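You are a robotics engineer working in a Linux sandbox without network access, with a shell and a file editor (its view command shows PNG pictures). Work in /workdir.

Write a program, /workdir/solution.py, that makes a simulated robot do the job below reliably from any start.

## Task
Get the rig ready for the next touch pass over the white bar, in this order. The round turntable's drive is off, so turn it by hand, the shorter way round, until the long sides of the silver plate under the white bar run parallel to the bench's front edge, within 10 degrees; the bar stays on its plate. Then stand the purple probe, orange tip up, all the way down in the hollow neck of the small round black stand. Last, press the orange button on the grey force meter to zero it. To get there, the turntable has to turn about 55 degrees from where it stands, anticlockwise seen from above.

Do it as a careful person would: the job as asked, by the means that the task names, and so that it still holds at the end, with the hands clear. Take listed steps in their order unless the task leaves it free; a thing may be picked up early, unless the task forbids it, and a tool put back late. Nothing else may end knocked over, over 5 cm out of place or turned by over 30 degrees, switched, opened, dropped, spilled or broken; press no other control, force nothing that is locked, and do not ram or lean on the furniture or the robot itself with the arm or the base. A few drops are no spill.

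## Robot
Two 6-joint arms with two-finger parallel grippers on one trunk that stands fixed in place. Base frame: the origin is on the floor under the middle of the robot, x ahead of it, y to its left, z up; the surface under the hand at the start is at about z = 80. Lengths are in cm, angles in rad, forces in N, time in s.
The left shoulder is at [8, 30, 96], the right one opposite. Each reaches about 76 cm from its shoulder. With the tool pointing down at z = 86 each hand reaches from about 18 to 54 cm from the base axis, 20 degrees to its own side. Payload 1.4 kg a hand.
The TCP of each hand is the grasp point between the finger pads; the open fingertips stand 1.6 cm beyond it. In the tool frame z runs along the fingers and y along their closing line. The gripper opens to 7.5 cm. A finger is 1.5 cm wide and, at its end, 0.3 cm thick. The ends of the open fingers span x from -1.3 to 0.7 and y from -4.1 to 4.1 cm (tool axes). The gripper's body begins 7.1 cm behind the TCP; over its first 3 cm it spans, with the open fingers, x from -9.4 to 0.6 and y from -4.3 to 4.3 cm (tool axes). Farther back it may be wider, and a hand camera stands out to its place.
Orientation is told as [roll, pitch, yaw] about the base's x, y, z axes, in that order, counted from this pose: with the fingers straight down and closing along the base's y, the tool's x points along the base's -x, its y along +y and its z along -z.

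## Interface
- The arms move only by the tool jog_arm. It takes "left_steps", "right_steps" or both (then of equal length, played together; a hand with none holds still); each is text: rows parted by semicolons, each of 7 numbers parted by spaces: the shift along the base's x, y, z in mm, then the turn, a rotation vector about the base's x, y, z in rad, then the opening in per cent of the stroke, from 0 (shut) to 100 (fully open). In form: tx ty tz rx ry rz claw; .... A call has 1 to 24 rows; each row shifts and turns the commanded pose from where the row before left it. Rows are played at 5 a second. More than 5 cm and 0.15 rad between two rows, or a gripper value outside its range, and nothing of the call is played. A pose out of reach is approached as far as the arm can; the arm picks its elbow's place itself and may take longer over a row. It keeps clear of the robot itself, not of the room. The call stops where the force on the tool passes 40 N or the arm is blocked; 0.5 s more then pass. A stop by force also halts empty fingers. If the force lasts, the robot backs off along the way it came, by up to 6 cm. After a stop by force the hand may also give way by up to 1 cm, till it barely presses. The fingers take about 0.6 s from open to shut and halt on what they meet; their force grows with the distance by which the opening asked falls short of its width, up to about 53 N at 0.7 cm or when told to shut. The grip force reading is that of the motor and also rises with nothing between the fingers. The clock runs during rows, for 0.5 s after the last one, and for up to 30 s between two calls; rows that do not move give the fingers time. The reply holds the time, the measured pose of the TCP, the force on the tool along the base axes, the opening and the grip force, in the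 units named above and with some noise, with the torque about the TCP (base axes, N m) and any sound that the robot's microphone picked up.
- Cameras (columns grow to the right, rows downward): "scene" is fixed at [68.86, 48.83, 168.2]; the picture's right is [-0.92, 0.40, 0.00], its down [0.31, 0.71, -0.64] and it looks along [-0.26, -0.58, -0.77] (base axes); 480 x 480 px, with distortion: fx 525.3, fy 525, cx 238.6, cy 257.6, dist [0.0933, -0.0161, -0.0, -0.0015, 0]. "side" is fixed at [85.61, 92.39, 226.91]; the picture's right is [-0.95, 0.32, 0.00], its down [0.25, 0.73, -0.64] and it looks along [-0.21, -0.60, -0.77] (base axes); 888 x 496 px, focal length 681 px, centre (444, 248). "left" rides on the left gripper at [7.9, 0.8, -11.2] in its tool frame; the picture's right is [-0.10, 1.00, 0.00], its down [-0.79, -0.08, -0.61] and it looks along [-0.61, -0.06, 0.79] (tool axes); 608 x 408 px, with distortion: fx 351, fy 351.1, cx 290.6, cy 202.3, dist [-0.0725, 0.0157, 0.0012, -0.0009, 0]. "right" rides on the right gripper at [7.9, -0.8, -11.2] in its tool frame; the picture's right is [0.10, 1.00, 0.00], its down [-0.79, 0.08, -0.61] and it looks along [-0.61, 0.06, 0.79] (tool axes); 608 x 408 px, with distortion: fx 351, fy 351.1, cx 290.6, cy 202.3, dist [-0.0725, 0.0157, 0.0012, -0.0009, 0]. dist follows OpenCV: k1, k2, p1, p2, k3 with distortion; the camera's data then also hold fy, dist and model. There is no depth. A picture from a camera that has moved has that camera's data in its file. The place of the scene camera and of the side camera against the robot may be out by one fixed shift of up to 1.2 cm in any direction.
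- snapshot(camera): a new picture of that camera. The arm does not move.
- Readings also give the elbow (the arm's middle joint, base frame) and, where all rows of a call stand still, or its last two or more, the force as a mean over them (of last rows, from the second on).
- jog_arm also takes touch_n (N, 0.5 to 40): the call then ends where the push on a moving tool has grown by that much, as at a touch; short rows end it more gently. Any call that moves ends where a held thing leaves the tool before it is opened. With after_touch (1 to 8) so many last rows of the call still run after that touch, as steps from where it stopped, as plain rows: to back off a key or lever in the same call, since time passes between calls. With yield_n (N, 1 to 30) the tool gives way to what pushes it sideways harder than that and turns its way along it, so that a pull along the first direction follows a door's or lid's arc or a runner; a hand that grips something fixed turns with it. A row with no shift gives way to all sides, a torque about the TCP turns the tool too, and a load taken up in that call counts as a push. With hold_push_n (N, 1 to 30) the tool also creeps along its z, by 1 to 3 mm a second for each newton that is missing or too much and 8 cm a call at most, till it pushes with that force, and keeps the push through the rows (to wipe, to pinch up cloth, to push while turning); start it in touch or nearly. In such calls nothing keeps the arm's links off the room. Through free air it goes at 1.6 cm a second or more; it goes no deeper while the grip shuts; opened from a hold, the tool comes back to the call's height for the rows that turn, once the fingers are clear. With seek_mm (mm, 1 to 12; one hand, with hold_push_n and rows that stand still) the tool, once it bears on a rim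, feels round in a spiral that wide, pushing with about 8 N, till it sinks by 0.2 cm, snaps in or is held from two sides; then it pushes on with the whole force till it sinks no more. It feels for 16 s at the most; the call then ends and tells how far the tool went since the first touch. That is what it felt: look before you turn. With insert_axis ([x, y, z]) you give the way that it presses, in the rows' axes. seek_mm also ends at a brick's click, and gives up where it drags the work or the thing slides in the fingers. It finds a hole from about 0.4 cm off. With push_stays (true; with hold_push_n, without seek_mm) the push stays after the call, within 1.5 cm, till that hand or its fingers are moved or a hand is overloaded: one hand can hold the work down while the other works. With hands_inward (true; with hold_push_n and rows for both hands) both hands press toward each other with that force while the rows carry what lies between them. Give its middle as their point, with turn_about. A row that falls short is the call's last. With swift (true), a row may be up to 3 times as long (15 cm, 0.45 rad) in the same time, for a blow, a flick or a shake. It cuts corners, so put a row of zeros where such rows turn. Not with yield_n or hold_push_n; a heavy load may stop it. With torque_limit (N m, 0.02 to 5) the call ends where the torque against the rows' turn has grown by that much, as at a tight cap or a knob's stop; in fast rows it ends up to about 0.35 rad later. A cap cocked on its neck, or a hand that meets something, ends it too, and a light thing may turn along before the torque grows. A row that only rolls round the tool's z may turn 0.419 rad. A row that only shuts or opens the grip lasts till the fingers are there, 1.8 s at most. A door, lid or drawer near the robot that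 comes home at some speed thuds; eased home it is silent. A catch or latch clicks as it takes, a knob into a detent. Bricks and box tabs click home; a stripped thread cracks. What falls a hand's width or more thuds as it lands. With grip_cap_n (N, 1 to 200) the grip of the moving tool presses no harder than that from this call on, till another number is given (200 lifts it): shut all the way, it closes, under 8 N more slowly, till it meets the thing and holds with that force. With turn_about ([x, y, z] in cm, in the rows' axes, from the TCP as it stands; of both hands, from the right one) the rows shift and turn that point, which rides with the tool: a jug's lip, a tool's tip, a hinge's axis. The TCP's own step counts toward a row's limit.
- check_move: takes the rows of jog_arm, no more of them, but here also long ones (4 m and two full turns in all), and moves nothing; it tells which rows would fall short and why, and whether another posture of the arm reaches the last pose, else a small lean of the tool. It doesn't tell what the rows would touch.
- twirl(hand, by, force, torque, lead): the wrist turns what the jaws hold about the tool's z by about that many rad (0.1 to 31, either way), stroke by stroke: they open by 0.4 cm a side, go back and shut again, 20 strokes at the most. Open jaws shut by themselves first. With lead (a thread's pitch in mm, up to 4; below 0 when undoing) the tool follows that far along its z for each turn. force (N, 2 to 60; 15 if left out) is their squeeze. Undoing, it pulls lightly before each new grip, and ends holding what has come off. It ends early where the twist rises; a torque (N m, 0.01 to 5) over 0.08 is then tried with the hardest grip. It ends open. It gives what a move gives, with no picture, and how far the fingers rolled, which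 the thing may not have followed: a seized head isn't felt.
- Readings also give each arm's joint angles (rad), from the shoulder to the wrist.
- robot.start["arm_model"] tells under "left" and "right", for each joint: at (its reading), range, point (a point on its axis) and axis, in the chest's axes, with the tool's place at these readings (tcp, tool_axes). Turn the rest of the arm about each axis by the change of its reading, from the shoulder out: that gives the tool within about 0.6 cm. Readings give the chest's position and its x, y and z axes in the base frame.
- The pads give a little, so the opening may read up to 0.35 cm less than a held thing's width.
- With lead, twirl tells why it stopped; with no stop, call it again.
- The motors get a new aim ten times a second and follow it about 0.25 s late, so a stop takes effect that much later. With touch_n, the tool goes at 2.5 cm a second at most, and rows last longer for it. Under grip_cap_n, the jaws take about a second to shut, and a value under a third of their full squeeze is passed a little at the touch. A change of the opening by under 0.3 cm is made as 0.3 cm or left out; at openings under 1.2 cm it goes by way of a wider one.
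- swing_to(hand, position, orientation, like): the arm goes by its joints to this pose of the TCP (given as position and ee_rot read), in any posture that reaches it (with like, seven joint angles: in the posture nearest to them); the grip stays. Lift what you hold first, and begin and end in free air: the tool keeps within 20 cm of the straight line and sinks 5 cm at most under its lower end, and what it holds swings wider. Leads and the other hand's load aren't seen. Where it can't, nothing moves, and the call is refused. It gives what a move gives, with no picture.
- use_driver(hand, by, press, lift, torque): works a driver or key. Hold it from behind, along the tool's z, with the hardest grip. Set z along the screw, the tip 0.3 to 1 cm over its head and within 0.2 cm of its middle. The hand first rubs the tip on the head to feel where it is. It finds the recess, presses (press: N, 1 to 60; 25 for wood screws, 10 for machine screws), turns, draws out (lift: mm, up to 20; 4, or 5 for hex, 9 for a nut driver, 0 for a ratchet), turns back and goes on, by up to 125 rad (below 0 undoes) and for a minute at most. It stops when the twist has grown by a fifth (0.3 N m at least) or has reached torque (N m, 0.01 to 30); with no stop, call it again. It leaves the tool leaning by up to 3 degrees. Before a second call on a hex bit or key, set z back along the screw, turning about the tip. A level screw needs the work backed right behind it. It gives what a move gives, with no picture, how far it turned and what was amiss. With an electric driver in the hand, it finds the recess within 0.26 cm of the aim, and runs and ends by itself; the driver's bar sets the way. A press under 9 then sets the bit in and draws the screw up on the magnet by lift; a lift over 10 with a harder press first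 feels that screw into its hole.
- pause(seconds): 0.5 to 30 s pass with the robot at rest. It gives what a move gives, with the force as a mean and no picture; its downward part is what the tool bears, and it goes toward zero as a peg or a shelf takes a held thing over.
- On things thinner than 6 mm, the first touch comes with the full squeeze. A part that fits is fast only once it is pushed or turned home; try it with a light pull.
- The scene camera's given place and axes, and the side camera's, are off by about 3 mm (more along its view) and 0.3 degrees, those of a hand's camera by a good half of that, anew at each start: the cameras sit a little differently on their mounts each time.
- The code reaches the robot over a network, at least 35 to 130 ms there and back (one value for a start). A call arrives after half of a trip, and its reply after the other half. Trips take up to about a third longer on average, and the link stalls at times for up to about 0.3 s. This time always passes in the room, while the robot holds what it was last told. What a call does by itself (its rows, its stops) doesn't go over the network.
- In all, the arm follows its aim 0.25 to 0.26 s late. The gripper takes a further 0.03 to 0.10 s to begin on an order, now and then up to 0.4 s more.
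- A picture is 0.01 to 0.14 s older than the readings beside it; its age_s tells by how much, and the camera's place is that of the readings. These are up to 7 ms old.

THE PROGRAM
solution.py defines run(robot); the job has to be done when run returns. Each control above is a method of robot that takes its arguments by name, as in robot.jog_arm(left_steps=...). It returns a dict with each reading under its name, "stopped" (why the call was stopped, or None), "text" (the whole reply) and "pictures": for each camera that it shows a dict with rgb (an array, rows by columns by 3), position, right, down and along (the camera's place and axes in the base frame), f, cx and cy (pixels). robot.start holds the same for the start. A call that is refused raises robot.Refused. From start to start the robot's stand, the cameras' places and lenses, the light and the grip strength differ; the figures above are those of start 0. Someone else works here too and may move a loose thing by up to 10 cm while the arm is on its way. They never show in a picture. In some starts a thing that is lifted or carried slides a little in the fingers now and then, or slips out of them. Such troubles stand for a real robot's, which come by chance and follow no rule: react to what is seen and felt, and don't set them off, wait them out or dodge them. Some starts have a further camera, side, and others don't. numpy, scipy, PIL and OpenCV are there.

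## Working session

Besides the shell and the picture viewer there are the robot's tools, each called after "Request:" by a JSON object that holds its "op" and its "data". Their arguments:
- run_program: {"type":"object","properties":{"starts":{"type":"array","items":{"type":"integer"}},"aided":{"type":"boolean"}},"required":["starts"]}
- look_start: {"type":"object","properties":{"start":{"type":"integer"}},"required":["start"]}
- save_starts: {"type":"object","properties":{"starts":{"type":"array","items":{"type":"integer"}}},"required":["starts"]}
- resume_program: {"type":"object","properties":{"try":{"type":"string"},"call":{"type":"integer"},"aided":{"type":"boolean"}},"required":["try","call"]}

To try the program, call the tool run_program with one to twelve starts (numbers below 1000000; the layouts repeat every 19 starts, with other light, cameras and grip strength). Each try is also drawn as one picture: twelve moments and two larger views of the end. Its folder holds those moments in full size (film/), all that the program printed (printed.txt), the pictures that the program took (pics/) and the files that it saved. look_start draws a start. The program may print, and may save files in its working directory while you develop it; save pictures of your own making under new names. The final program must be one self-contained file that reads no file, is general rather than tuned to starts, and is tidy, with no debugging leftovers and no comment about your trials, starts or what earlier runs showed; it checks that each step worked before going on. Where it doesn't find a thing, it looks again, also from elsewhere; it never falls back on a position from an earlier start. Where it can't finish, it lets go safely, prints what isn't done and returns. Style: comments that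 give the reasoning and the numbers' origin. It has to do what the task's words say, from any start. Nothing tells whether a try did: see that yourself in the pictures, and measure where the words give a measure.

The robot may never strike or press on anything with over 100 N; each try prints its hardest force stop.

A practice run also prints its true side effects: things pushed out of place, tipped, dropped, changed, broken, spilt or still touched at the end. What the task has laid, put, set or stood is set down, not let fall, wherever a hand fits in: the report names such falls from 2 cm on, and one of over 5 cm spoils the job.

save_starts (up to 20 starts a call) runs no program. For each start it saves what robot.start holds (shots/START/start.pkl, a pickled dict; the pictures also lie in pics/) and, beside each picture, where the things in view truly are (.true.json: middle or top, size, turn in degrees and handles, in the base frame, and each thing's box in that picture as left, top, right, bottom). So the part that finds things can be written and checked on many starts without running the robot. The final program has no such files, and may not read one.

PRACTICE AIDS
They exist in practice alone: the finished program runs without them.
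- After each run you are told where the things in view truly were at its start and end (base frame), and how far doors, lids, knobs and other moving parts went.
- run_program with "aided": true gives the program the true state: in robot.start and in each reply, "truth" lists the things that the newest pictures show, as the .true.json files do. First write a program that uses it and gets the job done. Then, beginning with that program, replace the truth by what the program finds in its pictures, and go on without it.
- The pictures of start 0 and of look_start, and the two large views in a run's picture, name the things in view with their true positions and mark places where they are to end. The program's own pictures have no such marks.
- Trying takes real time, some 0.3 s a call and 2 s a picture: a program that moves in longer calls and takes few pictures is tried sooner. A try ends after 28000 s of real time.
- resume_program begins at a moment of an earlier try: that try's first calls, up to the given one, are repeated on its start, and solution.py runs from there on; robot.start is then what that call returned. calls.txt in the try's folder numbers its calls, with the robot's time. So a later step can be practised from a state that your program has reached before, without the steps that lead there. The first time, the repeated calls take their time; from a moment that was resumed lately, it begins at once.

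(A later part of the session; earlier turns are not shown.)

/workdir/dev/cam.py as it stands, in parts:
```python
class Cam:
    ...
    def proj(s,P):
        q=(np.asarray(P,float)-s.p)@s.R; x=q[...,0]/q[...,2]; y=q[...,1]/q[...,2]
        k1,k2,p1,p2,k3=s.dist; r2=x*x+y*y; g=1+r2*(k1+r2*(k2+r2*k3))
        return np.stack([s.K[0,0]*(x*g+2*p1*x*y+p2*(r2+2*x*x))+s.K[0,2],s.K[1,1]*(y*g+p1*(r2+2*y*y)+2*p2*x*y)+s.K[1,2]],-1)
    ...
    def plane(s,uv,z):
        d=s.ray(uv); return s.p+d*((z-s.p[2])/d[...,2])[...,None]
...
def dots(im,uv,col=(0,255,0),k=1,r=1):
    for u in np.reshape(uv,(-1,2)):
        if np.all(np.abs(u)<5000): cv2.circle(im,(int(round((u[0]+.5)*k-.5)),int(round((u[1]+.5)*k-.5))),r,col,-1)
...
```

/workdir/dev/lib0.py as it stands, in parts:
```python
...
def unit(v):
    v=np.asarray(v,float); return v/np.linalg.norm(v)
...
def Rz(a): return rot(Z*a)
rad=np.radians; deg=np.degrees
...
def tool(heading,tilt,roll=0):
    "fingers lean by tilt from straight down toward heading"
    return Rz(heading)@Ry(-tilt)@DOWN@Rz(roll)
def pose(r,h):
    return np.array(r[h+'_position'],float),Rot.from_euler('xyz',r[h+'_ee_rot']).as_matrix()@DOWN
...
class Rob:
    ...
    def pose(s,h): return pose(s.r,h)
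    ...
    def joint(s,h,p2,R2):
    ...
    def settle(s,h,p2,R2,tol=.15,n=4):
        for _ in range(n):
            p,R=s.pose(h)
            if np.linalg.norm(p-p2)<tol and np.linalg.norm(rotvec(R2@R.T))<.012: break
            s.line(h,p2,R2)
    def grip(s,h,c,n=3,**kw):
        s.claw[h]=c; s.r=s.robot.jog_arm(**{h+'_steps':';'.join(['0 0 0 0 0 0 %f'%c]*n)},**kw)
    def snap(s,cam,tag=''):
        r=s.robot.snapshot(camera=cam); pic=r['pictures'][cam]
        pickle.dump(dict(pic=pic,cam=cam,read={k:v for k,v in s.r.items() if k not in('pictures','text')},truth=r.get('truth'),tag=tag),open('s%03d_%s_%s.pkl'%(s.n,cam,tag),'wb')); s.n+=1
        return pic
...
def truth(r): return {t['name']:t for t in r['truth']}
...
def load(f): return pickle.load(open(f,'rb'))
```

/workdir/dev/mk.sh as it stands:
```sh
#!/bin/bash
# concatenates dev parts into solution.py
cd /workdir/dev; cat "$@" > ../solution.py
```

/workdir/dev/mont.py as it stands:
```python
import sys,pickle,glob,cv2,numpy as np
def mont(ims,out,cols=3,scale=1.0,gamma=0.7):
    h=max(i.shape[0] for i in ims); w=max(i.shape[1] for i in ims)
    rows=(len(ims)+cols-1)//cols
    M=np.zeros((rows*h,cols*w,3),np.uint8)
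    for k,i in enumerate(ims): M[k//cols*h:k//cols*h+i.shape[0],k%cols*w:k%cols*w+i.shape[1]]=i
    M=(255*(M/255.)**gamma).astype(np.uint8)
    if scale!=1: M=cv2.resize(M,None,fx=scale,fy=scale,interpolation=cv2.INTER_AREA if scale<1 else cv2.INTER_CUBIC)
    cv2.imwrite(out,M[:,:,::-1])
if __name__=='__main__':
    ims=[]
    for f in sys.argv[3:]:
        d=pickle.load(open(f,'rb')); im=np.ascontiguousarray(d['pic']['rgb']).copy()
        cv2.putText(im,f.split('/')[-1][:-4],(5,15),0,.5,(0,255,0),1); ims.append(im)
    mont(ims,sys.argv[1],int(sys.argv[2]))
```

Request:
{"op": "run_program", "data": {"starts": [0], "aided": true}}

```text
start 0: the program crashed; ended at 46 s after 44 calls; force stops 0; side effects: none; picture: runs/007_start0/film.png
truly, at the start (base frame, cm): turntable middle [80.2, -0.3, 90.9], turned to 35.0 degrees (shut 0.0, open 90.0); touch probe middle [43.6, 10.0, 80.8], turned -90.0 degrees; probe stand well top [50.0, -10.0, 80.8], turned -90.0 degrees; tare button middle [67.5, -31.3, 85.2], slid to -0.0 (shut 0.0, open 0.4); rubber tip middle [37.1, 10.0, 80.8], turned -90.0 degrees; probe stand middle [50.0, -10.0, 82.7], turned -90.0 degrees; minus jog button middle [64.2, 31.3, 85.6], slid to -0.0 (shut 0.0, open 0.4); log button middle [63.7, -33.5, 85.2], slid to -0.0 (shut 0.0, open 0.4); plus jog button middle [64.2, 27.3, 85.6], slid to -0.0 (shut 0.0, open 0.4); sweep button middle [64.2, 35.7, 85.6], slid to -0.0 (shut 0.0, open 0.4); home button middle [64.2, 39.7, 85.6], slid to -0.0 (shut 0.0, open 0.4); meter switch middle [66.3, -26.7, 85.7], turned to 60.0 degrees (shut 0.0, open 60.0); go button middle [64.2, 43.7, 85.6], slid to -0.0 (shut 0.0, open 0.4); clear button middle [67.5, -35.7, 85.2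], slid to -0.0 (shut 0.0, open 0.4); unit dial middle [66.3, -40.3, 85.7], turned to -40.0 degrees (shut -40.0, open 40.0); stop knob middle [69.3, 24.9, 87.9], slid to 0.0 (shut 0.0, open 0.8)
truly, at the end (base frame, cm): turntable middle [80.3, -0.2, 90.9], turned to 58.2 degrees (shut 0.0, open 90.0); touch probe middle [45.0, 9.1, 80.8], turned -93.0 degrees; probe stand well top [50.0, -10.0, 80.8], turned -90.0 degrees; tare button middle [67.5, -31.3, 85.2], slid to -0.0 (shut 0.0, open 0.4); rubber tip middle [38.5, 9.5, 80.8], turned -93.0 degrees; probe stand middle [50.0, -10.0, 82.7], turned -90.0 degrees; plus jog button middle [64.2, 27.3, 85.6], slid to -0.0 (shut 0.0, open 0.4); sweep button middle [64.2, 35.7, 85.6], slid to -0.0 (shut 0.0, open 0.4); minus jog button middle [64.2, 31.3, 85.6], slid to -0.0 (shut 0.0, open 0.4); home button middle [64.2, 39.7, 85.6], slid to -0.0 (shut 0.0, open 0.4); go button middle [64.2, 43.7, 85.6], slid to -0.0 (shut 0.0, open 0.4); stop knob middle [69.3, 24.9, 87.9], slid to 0.0 (shut 0.0, open 0.8); speed dial middle [68.9, 37.3, 86.1], turned to 40.0 degrees (shut -40.0, open 40.0); drive switch middle [68.9, 43.3, 86.1], turned to 0.0 degrees (shut 0.0, open 60.0); angle dial middle [73.1, 30.7, 86.1], turned to 120.0 degrees (shut -120.0, open 120.0); force plate middle [81.9, -1.1, 93.7], slid to -0.0 (shut 0.0, open 0.0)
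truly, parts that move: turntable turns from 0 (shut) to 90 (open) degrees: 35 at the start, 23.1 to 58.4 on the way, 58.2 at the end; tare button slides from 0 (shut) to 4 (open) mm: -0 at the start, -0 to -0 on the way, -0 at the end; minus jog button slides from 0 (shut) to 4 (open) mm: -0 at the start, -0 to -0 on the way, -0 at the end; log button slides from 0 (shut) to 4 (open) mm: -0 at the start, -0 to -0 on the way, -0 at the end; plus jog button slides from 0 (shut) to 4 (open) mm: -0 at the start, -0 to -0 on the way, -0 at the end; sweep button slides from 0 (shut) to 4 (open) mm: -0 at the start, -0 to -0 on the way, -0 at the end; home button slides from 0 (shut) to 4 (open) mm: -0 at the start, -0 to -0 on the way, -0 at the end; meter switch turns from 0 (shut) to 60 (open) degrees: 60 at the start, 60 to 60 on the way, 60 at the end
above 9.3 [72.73, 6.52, 94.92] [-0.005, -1.253, -0.382] F [-5.2, 1.6, 0.5] T [0.02, 0.09, 0.08] w 0.0 36.9 None
dn [72.86, 6.49, 94.5] [2.8, -1.5, 1.9] 35.0
dn [72.99, 6.5, 93.98] [-2.7, 0.6, 2.7] 34.5
dn [73.19, 6.49, 93.9] [4.4, -1.5, 3.6] 33.6
dn [73.47, 6.55, 93.8] [-6.1, 1.7, 4.1] 31.5
dn [73.78, 6.54, 93.76] [-3.3, 1.6, 4.9] 28.9
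dn [74.07, 6.44, 93.67] [-8.1, 3.2, 5.6] 26.5
dn [74.38, 6.57, 93.64] [-0.9, 0.3, 7.0] 23.9
arc [74.3, 6.41, 93.69] [7.0, -0.1, 4.1] 23.1
arc [73.88, 5.96, 93.69] [6.2, 1.2, 4.3] 26.6
arc [73.52, 5.11, 93.66] [5.9, 1.4, 4.7] 29.1
arc [72.87, 3.48, 93.64] [-10.5, 6.5, 6.2] 35.7
arc [72.5, 1.37, 93.66] [-8.4, 4.8, 5.6] 45.0
arc [72.54, -0.68, 93.69] [-9.4, 5.9, 4.8] 58.4
up [70.75, -1.11, 94.3] [-1.2, 0.4, -2.8] 58.2
STOP stopped in row 5 (right hand): the held thing left the tool; the commanded pose is now the measured one
STOP stopped in row 1 (right hand): the held thing left the tool; the commanded pose is now the measured one
al [51.39  8.71 80.8 ] 90 z 92.95 [-2.2, -1.4, 0.1] [50.0, -10.0, 82.7] 0
Traceback (most recent call last):
  File "solution.py", line 120, in run
    bt,d=pr('al'); jog(st+Z*6+[.5,0,0]-bt)
                   ~~~^^^^^^^^^^^^^^^^^^^^
  File "solution.py", line 89, in jog
    b.r=robot.jog_arm(**{h+'_steps':';'.join(['%f %f %f 0 0 0 %f'%(*(10*np.array(d)/n),b.claw[h])]*n)},**kw)
        ~~~~~~~~~~~~~^^^^^^^^^^^^^^^^^^^^^^^^^^^^^^^^^^^^^^^^^^^^^^^^^^^^^^^^^^^^^^^^^^^^^^^^^^^^^^^^^^^^^^^
Refused: row 1 steps farther than a row can; nothing moved
```

```bash
cd /workdir; python3 - <<'E'
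import sys; sys.path.insert(0,'dev')
from lib0 import *
from mont import mont
import glob
ims=[]
for n in (0,2,3):
    d=load(glob.glob('runs/007_start0/s%03d*'%n)[0]); ims.append(d['pic']['rgb'])
d=load(glob.glob('runs/007_start0/s001*')[0]); ims.append(cv2.resize(d['pic']['rgb'][290:480,0:283],(608,408),interpolation=cv2.INTER_CUBIC))
fs=sorted(glob.glob('runs/007_start0/film/*')); print(fs)
for f in (fs[2],fs[9]):
    im=cv2.imread(f)[:,:,::-1]; print(im.shape); ims.append(cv2.resize(im,(608,int(608*im.shape[0]/im.shape[1])))[:408])
mont(ims,'v/a.png',3,scale=.8)
E
tail -22 runs/007_start0/calls.txt | tr '\n' ';'
```

```text
['runs/007_start0/film/00_0s.png', 'runs/007_start0/film/01_7s.png', 'runs/007_start0/film/02_12s.png', 'runs/007_start0/film/03_15s.png', 'runs/007_start0/film/04_20s.png', 'runs/007_start0/film/05_22s.png', 'runs/007_start0/film/06_22s.png', 'runs/007_start0/film/07_28s.png', 'runs/007_start0/film/08_34s.png', 'runs/007_start0/film/09_39s.png', 'runs/007_start0/film/10_44s.png', 'runs/007_start0/film/11_46s.png']
(400, 640, 3)
(400, 640, 3)
22 20.5 s jog_arm;23 20.5 s snapshot;24 21.9 s jog_arm;25 21.9 s snapshot;26 23.4 s jog_arm;27 26.8 s jog_arm;28 28.1 s jog_arm;29 31.8 s jog_arm;30 32.9 s jog_arm;31 33.6 s jog_arm;32 34.4 s jog_arm;33 35.1 s jog_arm;34 35.9 s jog_arm;35 37.2 s jog_arm;36 38.9 s jog_arm;37 41.4 s jog_arm;38 42.2 s jog_arm;39 43.5 s jog_arm;40 44.3 s jog_arm;41 45.0 s jog_arm;42 45.8 s jog_arm;43 45.8 s snapshot;
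```

View /workdir/v/a.png

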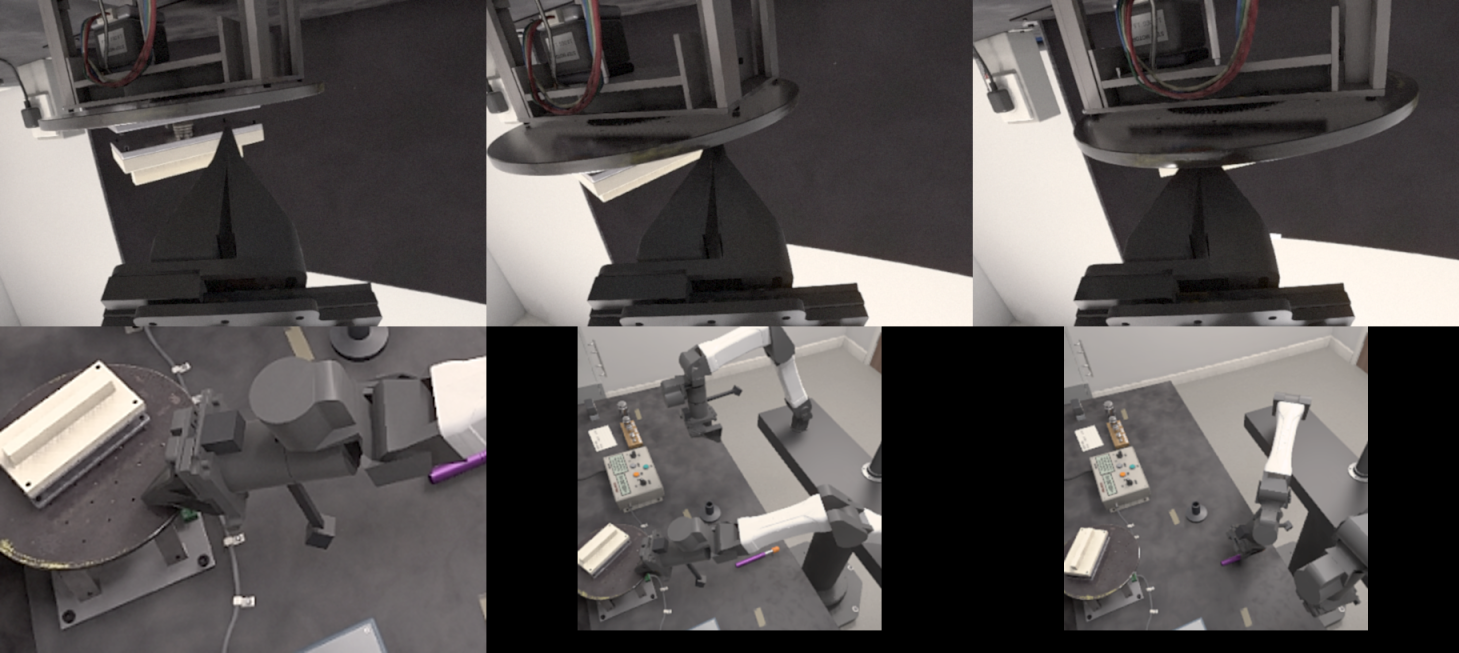

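```bash
cd /workdir
python3 - <<'E'
import sys; sys.path.insert(0,'dev')
from lib0 import *
from mont import mont
import glob
ims=[]
def cr(f,x,y,w,k):
    d=load(glob.glob(f)[0]); ims.append(cv2.resize(d['pic']['rgb'][y:y+w,x:x+w],None,fx=k,fy=k,interpolation=cv2.INTER_CUBIC))
cr('runs/004_start0/s012*',230,50,150,4)
cr('runs/006_start0/s015*',215,150,150,4)
cr('runs/006_start0/s008*',220,100,150,4)
cr('runs/006_start0/s010*',160,180,120,5)
cr('runs/004_start0/s014*',200,0,150,4)
cr('runs/006_start0/s012*',120,160,150,4)
mont(ims,'v/a.png',3,scale=.85,gamma=.6)
E
```

```text
(no output)
```

View /workdir/v/a.png

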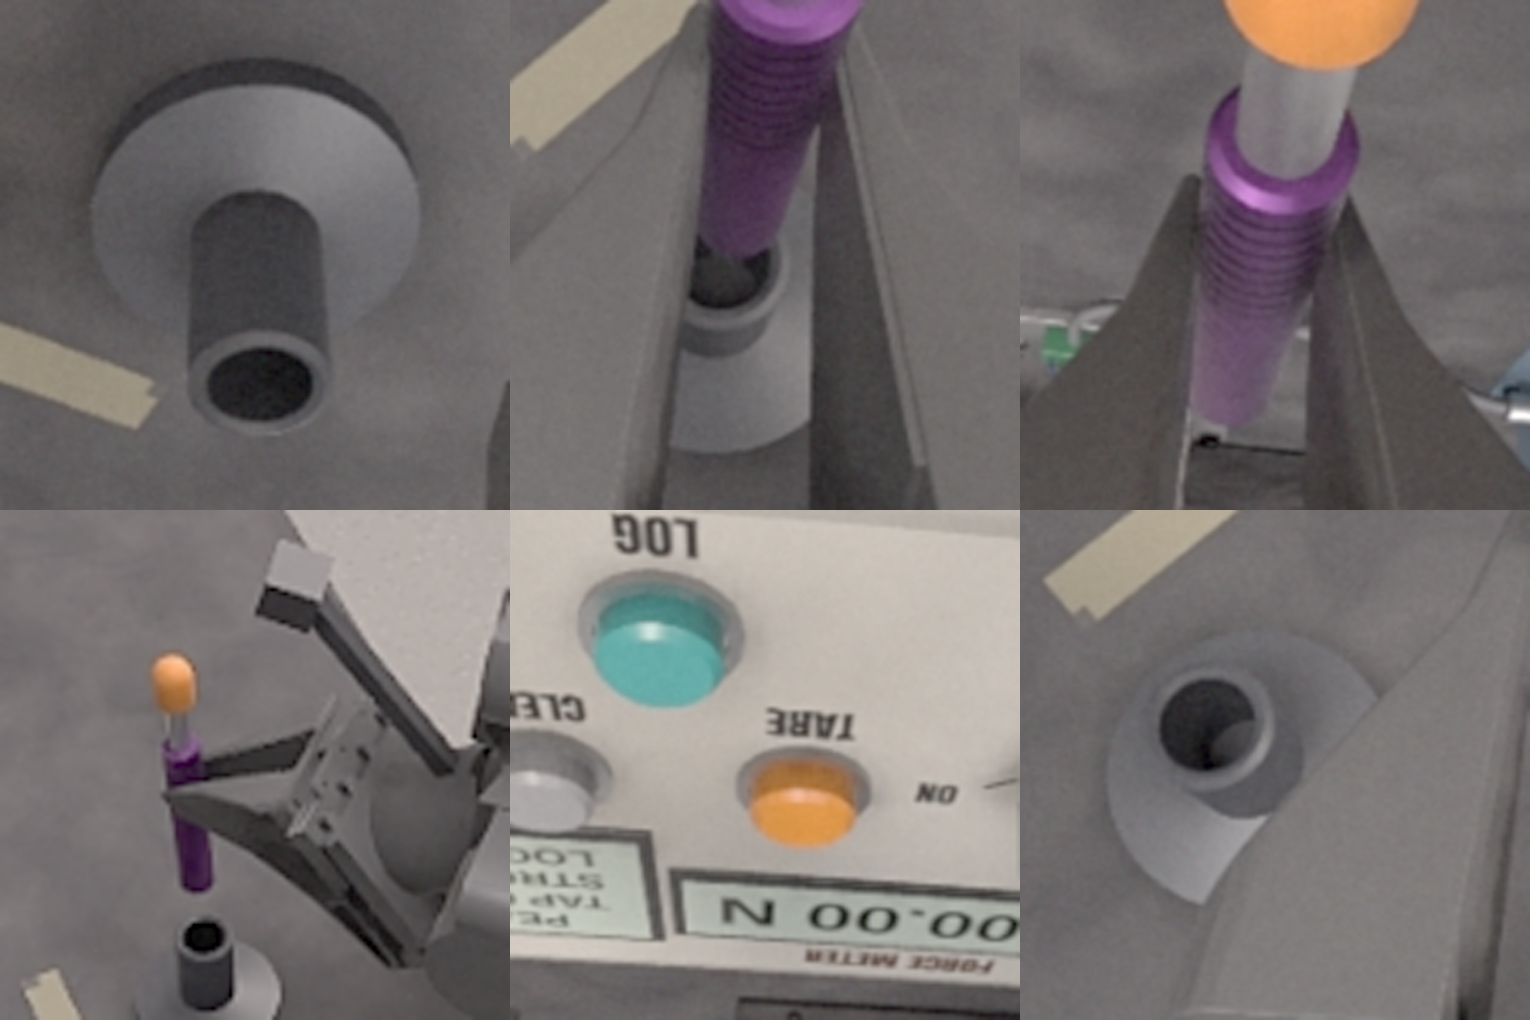

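```bash
cd /workdir/dev; cat > fit.py <<'E'
def norm(v): return np.linalg.norm(v,axis=-1,keepdims=True)
def across(a):
    u=unit(np.cross(a,X if abs(a[0])<.8 else Y)); return u,np.cross(a,u)
def channels(rgb):
    r,g,b=np.moveaxis(rgb.astype(np.float32),-1,0)
    return {'grey':np.log((r+g+b)/3+8)*60,'purple':(r+b)/2-g,'orange':r-b,'teal':g-r}
class Outline:
    "points P with tangent T and outward O; ch: channel; sg: +1 if channel rises outward"
    def __init__(s,eye): s.eye=eye; s.parts=[]
    def add(s,P,T,O,ch,sg,name=''): s.parts.append((P,T+0*P,O+0*P,ch,sg,name))
    def frame(s,c,a):
        v=s.eye-c; u=v-a*(v@a); d=np.linalg.norm(u); u=u/d; return u,np.cross(a,u),d
    def arc(s,c,a,r,lo,hi,n,ch,sg,name=''):
        u,w,_=s.frame(c,a); t=rad(np.linspace(lo,hi,n))[:,None]
        O=u*np.cos(t)+w*np.sin(t); s.add(c+r*O,np.cross(a,O),O,ch,sg,name)
    def sides(s,c,a,r,s0,s1,n,ch,sg,name=''):
        u,w,d=s.frame(c,a); k=min(r/d,.99)
        for e in (1,-1):
            O=u*k+e*w*np.sqrt(1-k*k); s.add(c+r*O+np.linspace(s0,s1,n)[:,None]*a,a,O,ch,sg,name)
    def dome(s,c,a,r,n,ch,sg,name=''):
        v=s.eye-c; d=np.linalg.norm(v); v=v/d; u=unit(a-v*(a@v)); w=np.cross(v,u); k=r/d
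        t=rad(np.linspace(-80,80,n))[:,None]; O=(u*np.cos(t)+w*np.sin(t))
        s.add(c+r*(O*np.sqrt(1-k*k)+v*k),np.cross(v,O),O,ch,sg,name)
    def end(s,c,a,r,n,ch,sg,name=''):
        "the outline's part at a cylinder's end that faces along a"
        s.arc(c,a,r,*((-70,70) if (s.eye-c)@a<0 else (110,250)),n,ch,sg,name)
    def arrays(s):
        return [np.concatenate([p[i] for p in s.parts]) for i in range(3)]
    def each(s,i): return np.concatenate([[p[i]]*len(p[0]) for p in s.parts])
def edge_search(cam,o,width,visible=None):
    P,T,O=o.arrays(); uv=cam.proj(P); t=cam.proj(P+.01*T)-uv; t/=norm(t)+1e-12
    n=t[:,::-1]*[1,-1]; n*=np.where(np.sum(n*(cam.proj(P+.01*O)-uv),1)<0,-1,1)[:,None]
    s=np.arange(-width-1,width+1.01,.5); ch=o.each(3); sg=o.each(4)
    grid=(uv[:,None,None]+s[None,:,None,None]*n[:,None,None]+np.array([-1.5,0,1.5])[None,None,:,None]*t[:,None,None]).astype(np.float32)
    prof=np.zeros((len(P),len(s)),np.float32)
    for c in set(ch):
        g=grid[ch==c]; prof[ch==c]=cv2.remap(cam.ch[c],g.reshape(len(g),-1,2),None,cv2.INTER_LINEAR,borderMode=cv2.BORDER_REPLICATE).reshape(len(g),-1,3).mean(2)
    g=prof[:,4:]-prof[:,:-4]; g=np.where(sg[:,None]==0,np.abs(g),g*sg[:,None]); s=s[2:-2]
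    k=np.argmax(g*(1-.4*(s/width)**2),1); kk=np.clip(k,1,len(s)-2); i=np.arange(len(P))
    a,b,c=g[i,kk-1],g[i,kk],g[i,kk+1]
    off=s[kk]+.5*np.clip(.5*(a-c)/np.minimum(a-2*b+c,-1e-6),-1,1)
    H,W=cam.rgb.shape[:2]
    seen=(uv[:,0]>2)&(uv[:,0]<W-3)&(uv[:,1]>2)&(uv[:,1]<H-3)&((P-cam.p)@cam.R[:,2]>1)
    if visible is not None: seen&=visible(P,uv)
    return uv,n,off,np.where((k==kk)&seen,b,0),seen
def fit(views,x0,sigma,widths,floor=3.,mean=None):
    "views: list of (cam, model(x,eye)->Outline, visible)"
    x=np.array(x0,float); mean=x.copy() if mean is None else np.array(mean,float); sigma=np.array(sigma,float)
    for width in widths:
        found=[edge_search(c,m(x,c.p),width,v) for c,m,v in views]
        uv,n,off,st,seen=[np.concatenate(z) for z in zip(*found)]
        w0=np.clip((st-floor)/(2*floor),0,1)
        J=np.stack([np.sum(n*(np.concatenate([c.proj(m(x+e,c.p).arrays()[0]) for c,m,v in views])-uv),1)/1e-4 for e in np.eye(len(x))*1e-4],1)
        J[~seen]=0; dx=np.zeros(len(x))
        for sc in (width,width/2,width/3,max(.6,width/4),max(.6,width/5)):
            w=w0/(1+((off-J@dx)/sc)**2)**2/max(.7,width/4)**2
            Hs=J.T@(w[:,None]*J)+np.diag(sigma**-2.)
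            dx=np.linalg.solve(Hs,J.T@(w*off)+(mean-x)/sigma**2)
        x=x+dx
    res=off-J@dx; good=(w0>.3)&(np.abs(res)<1.)
    return dict(x=x,cov=np.linalg.inv(Hs),good=good,seen=seen,res=res,uv=uv,n=n,off=off,st=st,share=good.sum()/max(seen.sum(),1))
def prep(pic):
    c=Cam(pic); c.ch={k:cv2.GaussianBlur(v,(0,0),.7) for k,v in channels(c.rgb).items()}; return c
def draw(cam,r,k=3,pad=20,sl=slice(None)):
    uv=r['uv'][sl]; g=r['good'][sl]; sn=r['seen'][sl]
    im=cv2.resize(cam.rgb,None,fx=k,fy=k,interpolation=cv2.INTER_CUBIC)
    dots(im,uv[g],(0,255,0),k); dots(im,uv[~g&sn],(255,0,0),k)
    u=uv[sn] if sn.any() else uv
    x0,y0=np.maximum(u.min(0)-pad,0).astype(int)*k; x1,y1=(u.max(0)+pad).astype(int)*k
    return im[y0:y1,x0:x1]
def stand_model(c,a,eye,d):
    o=Outline(eye); rb,hb,hn,rn,rh,ht=d
    o.arc(c,a,rb,-65,65,14,'grey',1,'foot')
    o.arc(c+a*hb,a,rb,-65,65,14,'grey',-1,'brim')
    o.arc(c+a*hb,a,rb,85,140,7,'grey',0,'back'); o.arc(c+a*hb,a,rb,-140,-85,7,'grey',0,'back')
    o.arc(c+a*hn,a,rn,-70,70,8,'grey',1,'neckfoot')
    o.sides(c,a,rn,hn+.3,ht-.6,7,'grey',1,'neck')
    o.arc(c+a*ht,a,rh,-170,170,20,'grey',1,'mouth')
    return o
def probe_model(c,a,eye,d):
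    o=Outline(eye); r,s1,s2,s3,rt=d
    o.sides(c,a,r,.4,s1-.4,16,'purple',-1,'body'); o.end(c,-a,r,9,'purple',-1,'butt'); o.end(c+a*s1,a,r,9,'purple',-1,'top')
    o.end(c+a*s2,-a,rt,9,'orange',-1,'tipfoot'); o.sides(c,a,rt,s2+.2,s3-rt,4,'orange',-1,'tipside'); o.dome(c+a*(s3-rt),a,rt,11,'orange',-1,'dome')
    return o
def tilted(a0,x):
    u,v=across(a0); return unit(a0+u*x[0]+v*x[1])
E
cat base.py cam.py fit.py > lib0.py; cat > t2.py <<'E'
from lib0 import *
from mont import mont
import glob
L=lambda f: prep(load(glob.glob('../runs/'+f)[0])['pic'])
cams=[L('004_start0/s012*'),L('004_start0/s011*'),L('006_start0/s010*'),L('004_start0/s009*'),L('004_start0/s016*')]
d0=np.array([3.4,.8,1.5,1.35,1.0,5.5]); xs=[]
for c,uv in zip(cams,[(305,161),(258,192),(208,280),(45,202),(208,280)]):
    c0=c.plane(np.array(uv,float),85.5)-5.5*Z
    m=lambda x,e: stand_model(x[:3],tilted(Z,x[3:5]),e,d0)
    r=fit([(c,m,None)],[*c0,0,0],[2,2,1.5,.08,.08],[8,6,4,3,2,2]); xs.append(r['x']); print(r['x'],r['share'])
views=[(c,(lambda x,e,i=i: stand_model(x[6+5*i:9+5*i],tilted(Z,x[9+5*i:11+5*i]),e,x[:6])),None) for i,c in enumerate(cams)]
sig=[[2,2,1.5,.08,.08]]*5; sig[2]=sig[4]=[2,2,1.5,.005,.005]
for i in (2,4): xs[i][3:]=0
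r=fit(views,np.r_[d0,np.concatenate(xs)],np.r_[.001,.5,.5,.2,.2,.02,np.ravel(sig)],[3,3,2,2,2]); print(r['x'][:6],r['x'][6:].reshape(-1,5),r['share'])
N=len(r['uv'])//5
ims=[cv2.resize(draw(c,r,5,12,slice(i*N,i*N+N)),(360,400)) for i,c in enumerate(cams)]
cams=[L('004_start0/s000*'),L('006_start0/s004*'),L('006_start0/s005*'),L('006_start0/s008*'),L('004_start0/s008*')]
d0=np.array([.8,9.2,11.8,14,.8]); xs=[]
for c,c0 in zip(cams,[[51.3,9.2,80.8],[50,10.2,81.3],[50,10.2,81.3],[49.6,9.5,90.6],[50,10,81.5]]):
    m=lambda x,e: probe_model(x[:3],tilted(-X,x[3:5]),e,d0)
    r=fit([(c,m,None)],[*c0,0,0],[2,2,1.5,.08,.08],[25,20,15,10,8,6,4,3,2,2]); xs.append(r['x']); print(r['x'],r['share'])
views=[(c,(lambda x,e,i=i: probe_model(x[5+5*i:8+5*i],tilted(-X,x[8+5*i:10+5*i]),e,x[:5])),None) for i,c in enumerate(cams)]
r=fit(views,np.r_[d0,np.concatenate(xs)],np.r_[.2,.5,.5,.001,.2,[2,2,1.5,.08,.08]*5],[6,5,4,3,3,2,2,2]); print(r['x'][:5],r['x'][5:].reshape(-1,5),r['share'])
N=len(r['uv'])//5
ims+=[cv2.resize(draw(c,r,3,12,slice(i*N,i*N+N)),(360,700)) for i,c in enumerate(cams)]
mont(ims,'../v/a.png',5,scale=.8,gamma=.6)
for i,f in ((2,'006_start0/s005*'),(3,'006_start0/s008*')):
    p,R=pose(load(glob.glob('../runs/'+f)[0])['read'],'right'); x=r['x'][5+5*i:10+5*i]; a=R.T@tilted(-X,x[3:]); c=R.T@(x[:3]-p); print(c,a,'at x=0',c-a*c[0]/a[0],-c[0]/a[0])
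E
python3 t2.py
```

```text
[50.55 -9.55 79.74  0.03 -0.01] 0.8333333333333334
[50.99 -9.35 79.47  0.02 -0.02] 0.8809523809523809
[ 49.22 -11.23  79.46  -0.04  -0.02] 0.8928571428571429
[ 52.32 -11.32  80.77  -0.03   0.01] 0.8452380952380952
[ 49.21 -11.25  79.47  -0.03  -0.02] 0.8928571428571429
[3.4  0.94 1.39 1.32 0.93 5.5 ] [[ 50.41  -9.63  80.17   0.     0.04]
 [ 50.6   -9.5   80.27   0.     0.03]
 [ 49.45 -10.74  80.33  -0.     0.  ]
 [ 52.06 -11.03  81.32   0.03   0.06]
 [ 49.45 -10.79  80.27  -0.    -0.  ]] 0.9214285714285714
[51.5   9.02 81.31  0.06  0.05] 0.8461538461538461
[50.05 10.79 81.49  0.02  0.01] 0.75
[50.03 10.78 81.42  0.02  0.01] 0.6410256410256411
[49.62  9.73 90.61 -0.01 -0.  ] 0.5
[51.46  8.98 81.58  0.12  0.06] 0.7741935483870968
[ 0.73  9.23 11.89 14.    0.78] [[51.26  9.1  81.68  0.02  0.03]
 [49.84 10.77 81.63  0.01  0.01]
 [49.82 10.78 81.54  0.02  0.01]
 [49.42  9.72 90.73 -0.01 -0.  ]
 [50.41  9.08 82.09  0.04  0.04]] 0.7853260869565217
[-5.46  0.59  4.8 ] [ 0.83 -0.01 -0.56] at x=0 [0.   0.51 1.08] 6.6070972232693075
[-5.31  0.03  4.76] [ 0.82  0.   -0.57] at x=0 [0.   0.06 1.07] 6.4579387349844515
```

View /workdir/v/a.png

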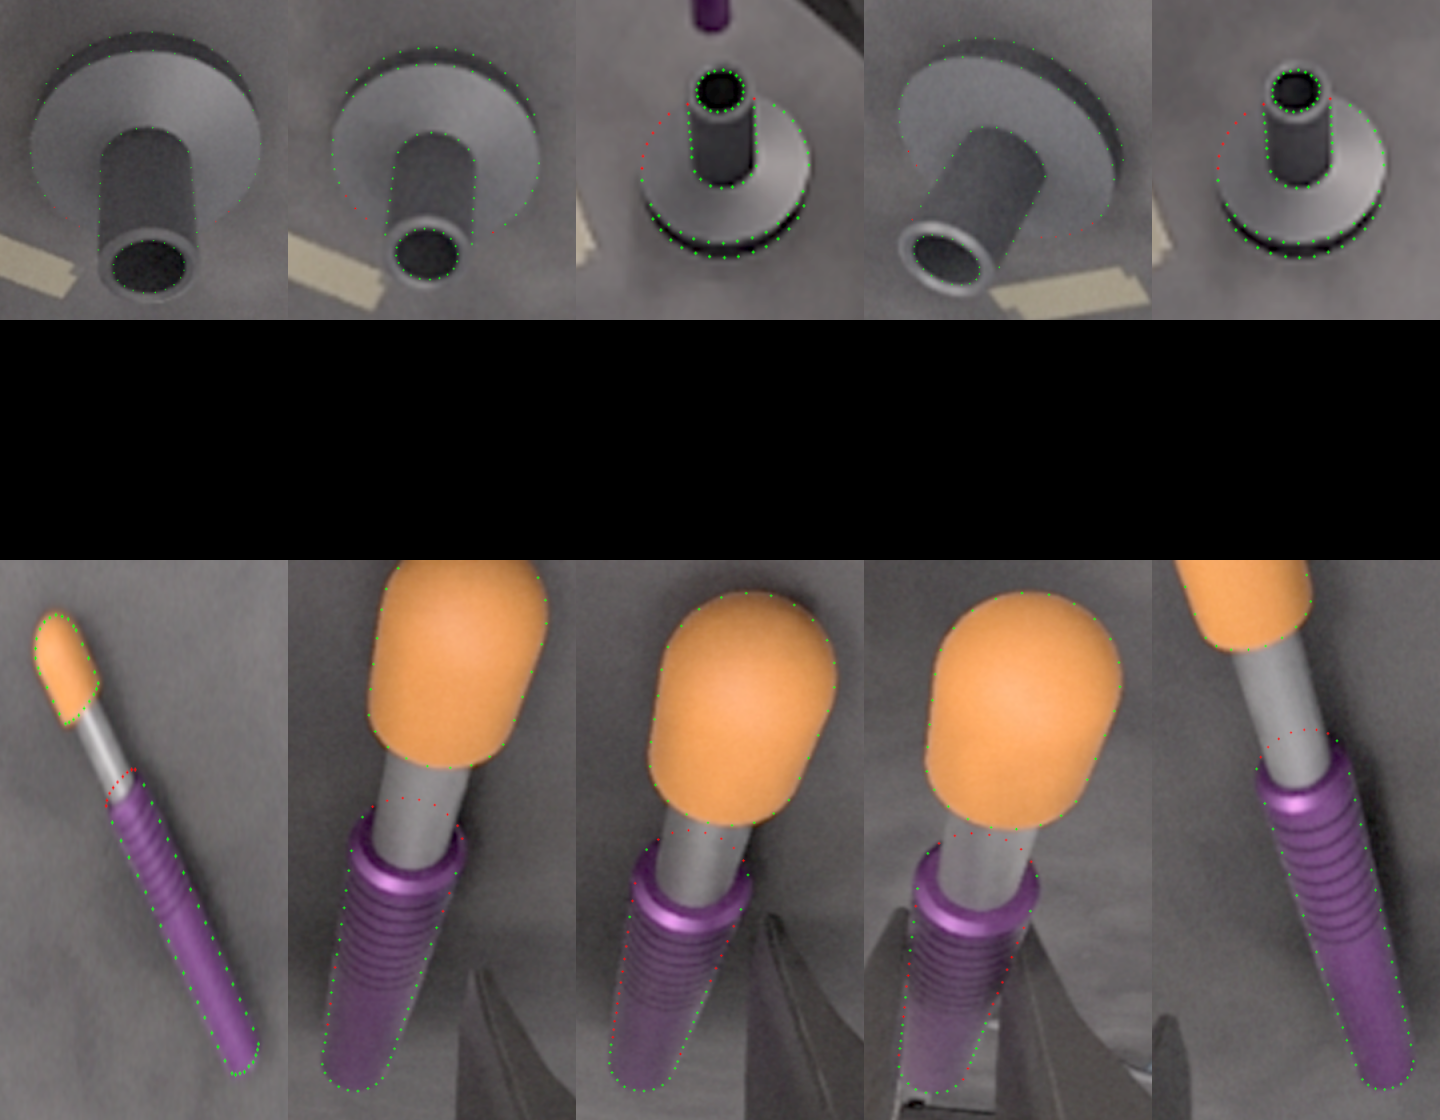

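```bash
cd /workdir
cat > dev/e4.py <<'E'
def run(robot):
    b=Rob(robot); T=truth(robot.start); h='right'; b.claw[h]=0; a=rad(35); gp=np.array([.1,0,1.2]); tip=np.array([.5,0,1.6])
    def jog(d,n=1,**kw):
        b.r=robot.jog_arm(**{h+'_steps':';'.join(['%f %f %f 0 0 0 %f'%(*(10*np.array(d)/n),b.claw[h])]*n)},**kw)
        if b.r['stopped']: print(b.r['stopped'])
    def pr(tag):
        t=truth(b.r); p,R=b.pose(h)
        c=np.array(t['touch probe']['centre']); d=unit(np.array(t['rubber tip']['centre'])-c)
        print(tag,c-6.4*d,t['touch probe']['tilt'],'z',p[2],b.r[h+'_contact_force'],b.r[h+'_width'],t.get('probe stand',{}).get('centre'),t.get('probe stand',{}).get('tilt')); return c-6.4*d,d
    b.snap(h,'shut'); jog(0*Z); pr('shut')
    for k in range(4):
        jog(3*Z,2); pr('up'); b.snap(h,'up')
    if b.r[h+'_width']<1: return
    st=np.array([50,-10,80.8])
    dt=np.array([np.cos(a),0,-np.sin(a)]); nt=np.array([np.sin(a),0,np.cos(a)]); TT=np.c_[dt,np.cross(nt,dt),nt]
    n=Rz(rad(-45))@X; R=np.c_[Z,np.cross(n,Z),n]@TT.T
    p=st+Z*(7+4.7+3)-R@gp
    b.joint(h,p,R); b.settle(h,p,R); b.snap(h,'over'); jog(0*Z)
    for k in range(3):
        bt,d=pr('al'); jog(st+Z*6+[.5,0,0]-bt)
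    for k in range(3): jog(-Z); pr('rim')
    b.snap(h,'rim')
    for k in range(4): jog(-.2*X); pr('slide')
    b.snap(h,'in')
    for k in range(5): jog(-Z); pr('dn')
    b.snap(h,'down'); b.snap('scene','down')
    jog(.7*Z); b.grip(h,45); pr('open'); b.snap(h,'open')
    jog(-6*n+2*Z,4); pr('back'); b.snap(h,'back'); jog(10*Z-3*n,4); b.snap(h,'back2')
    b.grip(h,0)
    bt=np.array([67.5,-31.3,85.6]); R=tool(0,rad(45))
    b.joint(h,[40,-30,104],tool(0,rad(20)))
    b.joint(h,bt+5*Z-R@tip,R); b.settle(h,bt+2.5*Z-R@tip,R); b.snap(h,'btn')
    for k in range(7): jog(-.7*Z); print(b.r[h+'_position'],b.r[h+'_contact_force'],truth(b.r)['tare button']['now'],[k for k in b.r if 'sound' in k or 'hear' in k])
    b.snap(h,'pressed'); jog(8*Z,4); b.snap(h,'after')
E
dev/mk.sh base.py e4.py
```

```text
(no output)
```

Request:
{"op": "resume_program", "data": {"try": "runs/007_start0", "call": 36, "aided": true}}

```text
start 0: the program ran to its end; ended at 44 s after 10 calls; force stops 0; side effects: none; picture: runs/008_start0/film.png
truly, at the start (base frame, cm): turntable middle [80.2, -0.3, 90.9], turned to 35.0 degrees (shut 0.0, open 90.0); touch probe middle [43.6, 10.0, 80.8], turned -90.0 degrees; probe stand well top [50.0, -10.0, 80.8], turned -90.0 degrees; tare button middle [67.5, -31.3, 85.2], slid to -0.0 (shut 0.0, open 0.4); rubber tip middle [37.1, 10.0, 80.8], turned -90.0 degrees; probe stand middle [50.0, -10.0, 82.7], turned -90.0 degrees; minus jog button middle [64.2, 31.3, 85.6], slid to -0.0 (shut 0.0, open 0.4); log button middle [63.7, -33.5, 85.2], slid to -0.0 (shut 0.0, open 0.4); plus jog button middle [64.2, 27.3, 85.6], slid to -0.0 (shut 0.0, open 0.4); sweep button middle [64.2, 35.7, 85.6], slid to -0.0 (shut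 0.0, open 0.4); home button middle [64.2, 39.7, 85.6], slid to -0.0 (shut 0.0, open 0.4); meter switch middle [66.3, -26.7, 85.7], turned to 60.0 degrees (shut 0.0, open 60.0); go button middle [64.2, 43.7, 85.6], slid to -0.0 (shut 0.0, open 0.4); clear button middle [67.5, -35.7, 85.2], slid to -0.0 (shut 0.0, open 0.4); unit dial middle [66.3, -40.3, 85.7], turned to -40.0 degrees (shut -40.0, open 40.0); stop knob middle [69.3, 24.9, 87.9], slid to 0.0 (shut 0.0, open 0.8)
truly, at the end (base frame, cm): turntable middle [80.3, -0.2, 90.9], turned to 58.2 degrees (shut 0.0, open 90.0); touch probe middle [43.9, 8.9, 80.8], turned -87.0 degrees; probe stand well top [50.0, -10.0, 80.8], turned -90.0 degrees; tare button middle [67.5, -31.3, 85.2], slid to -0.0 (shut 0.0, open 0.4); rubber tip middle [37.4, 8.5, 80.8], turned -87.0 degrees; probe stand middle [50.0, -10.0, 82.7], turned -90.0 degrees; plus jog button middle [64.2, 27.3, 85.6], slid to -0.0 (shut 0.0, open 0.4); sweep button middle [64.2, 35.7, 85.6], slid to -0.0 (shut 0.0, open 0.4); minus jog button middle [64.2, 31.3, 85.6], slid to -0.0 (shut 0.0, open 0.4); stop knob middle [69.3, 24.9, 87.9], slid to 0.0 (shut 0.0, open 0.8); home button middle [64.2, 39.7, 85.6], slid to -0.0 (shut 0.0, open 0.4); go button middle [64.2, 43.7, 85.6], slid to -0.0 (shut 0.0, open 0.4); speed dial middle [68.9, 37.3, 86.1], turned to 40.0 degrees (shut -40.0, open 40.0); drive switch middle [68.9, 43.3, 86.1], turned to 0.0 degrees (shut 0.0, open 60.0); angle dial middle [73.1, 30.7, 86.1], turned to 120.0 degrees (shut -120.0, open 120.0); force plate middle [81.9, -1.1, 93.7], slid to -0.0 (shut 0.0, open 0.0)
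truly, parts that move: turntable turns from 0 (shut) to 90 (open) degrees: 35 at the start, 23.1 to 58.4 on the way, 58.2 at the end; tare button slides from 0 (shut) to 4 (open) mm: -0 at the start, -0 to -0 on the way, -0 at the end; minus jog button slides from 0 (shut) to 4 (open) mm: -0 at the start, -0 to -0 on the way, -0 at the end; log button slides from 0 (shut) to 4 (open) mm: -0 at the start, -0 to -0 on the way, -0 at the end; plus jog button slides from 0 (shut) to 4 (open) mm: -0 at the start, -0 to -0 on the way, -0 at the end; sweep button slides from 0 (shut) to 4 (open) mm: -0 at the start, -0 to -0 on the way, -0 at the end; home button slides from 0 (shut) to 4 (open) mm: -0 at the start, -0 to -0 on the way, -0 at the end; meter switch turns from 0 (shut) to 60 (open) degrees: 60 at the start, 60 to 60 on the way, 60 at the end
shut [50.   9.4 80.8] 90 z 82.35 [1.1, 3.0, 5.3] 1.46 [50.0, -10.0, 82.7] 0
up [49.4  8.6 80.8] 88 z 82.74 [-1.3, -2.6, -3.7] 1.46 [50.0, -10.0, 82.7] 0
up [49.4  8.7 83.4] 88 z 85.34 [2.0, 4.2, -3.6] 1.46 [50.0, -10.0, 82.7] 0
stopped in row 2 (right hand): the held thing left the tool; the commanded pose is now the measured one
up [50.19  9.3  80.8 ] 90 z 88.63 [0.3, 1.0, -1.6] 0.0 [50.0, -10.0, 82.7] 0
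up [50.29  9.29 80.8 ] 90 z 91.56 [0.7, 0.4, -0.6] 0.0 [50.0, -10.0, 82.7] 0
```

```bash
cd /workdir/dev; cat > t3.py <<'E'
from lib0 import *
from mont import mont
import glob,sys
d0=np.array([.73,9.23,11.89,14,.78]); ims=[]
for f in sys.argv[1:]:
    D=load(f); c=prep(D['pic']); h=D['cam']; p,R=pose(D['read'],h)
    a0=R@[.82,0,-.57]; c0=p+R@[-5.31,0.03,4.76]
    m=lambda x,e: probe_model(x[:3],tilted(a0,x[3:5]),e,d0)
    r=fit([(c,m,None)],[*c0,0,0],[2,2,1.5,.08,.08],[25,20,15,10,8,6,4,3,2,2]); x=r['x']
    a=R.T@tilted(a0,x[3:]); cc=R.T@(x[:3]-p); print(f[-22:],cc,a,'at x=0',cc-a*cc[0]/a[0],round(r['share'],2))
    ims.append(c.rgb[0:260,200:420])
mont(ims,'../v/a.png',6,scale=1.3)
E
python3 t3.py ../runs/006_start0/s007* ../runs/006_start0/s008* ../runs/008_start0/s00[0-3]*
```

```text
t0/s007_right_shut.pkl [-5.36 -0.01  4.8 ] [ 0.82  0.01 -0.57] at x=0 [0.   0.03 1.08] 0.51
art0/s008_right_up.pkl [-5.31  0.04  4.76] [ 0.82  0.   -0.57] at x=0 [-0.    0.06  1.08] 0.69
t0/s000_right_shut.pkl [-5.4  -0.04  4.78] [ 0.82  0.01 -0.57] at x=0 [0.   0.02 1.05] 0.55
art0/s001_right_up.pkl [-5.37  0.01  4.78] [ 0.82  0.01 -0.57] at x=0 [0.   0.05 1.07] 0.51
art0/s002_right_up.pkl [-5.39 -0.    4.75] [ 0.82  0.   -0.57] at x=0 [0.   0.02 1.01] 0.5
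art0/s003_right_up.pkl [-4.27 -0.12  4.7 ] [ 0.83 -0.04 -0.56] at x=0 [ 0.   -0.31  1.82] 0.06
```

View /workdir/v/a.png

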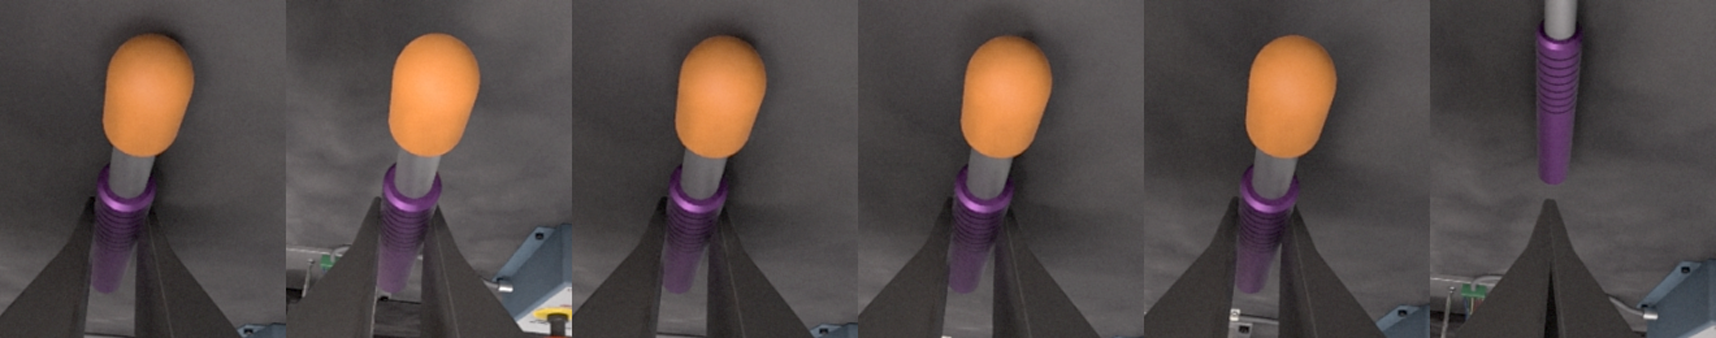

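```bash
cd /workdir
python3 - <<'E'
s=open('dev/e4.py').read()
a=s.index("    b.snap(h,'shut')"); b=s.index("    st=np.array")
s=s[:a]+s[b:]
s=s.replace("b.joint(h,p,R); b.settle(h,p,R); b.snap(h,'over'); jog(0*Z)","b.snap('scene','over'); jog(0*Z)")
open('dev/e4.py','w').write(s)
E
dev/mk.sh base.py e4.py; tail -3 runs/006_start0/calls.txt
```

```text
84 72.2 s snapshot
85 73.2 s jog_arm
86 73.2 s snapshot
```

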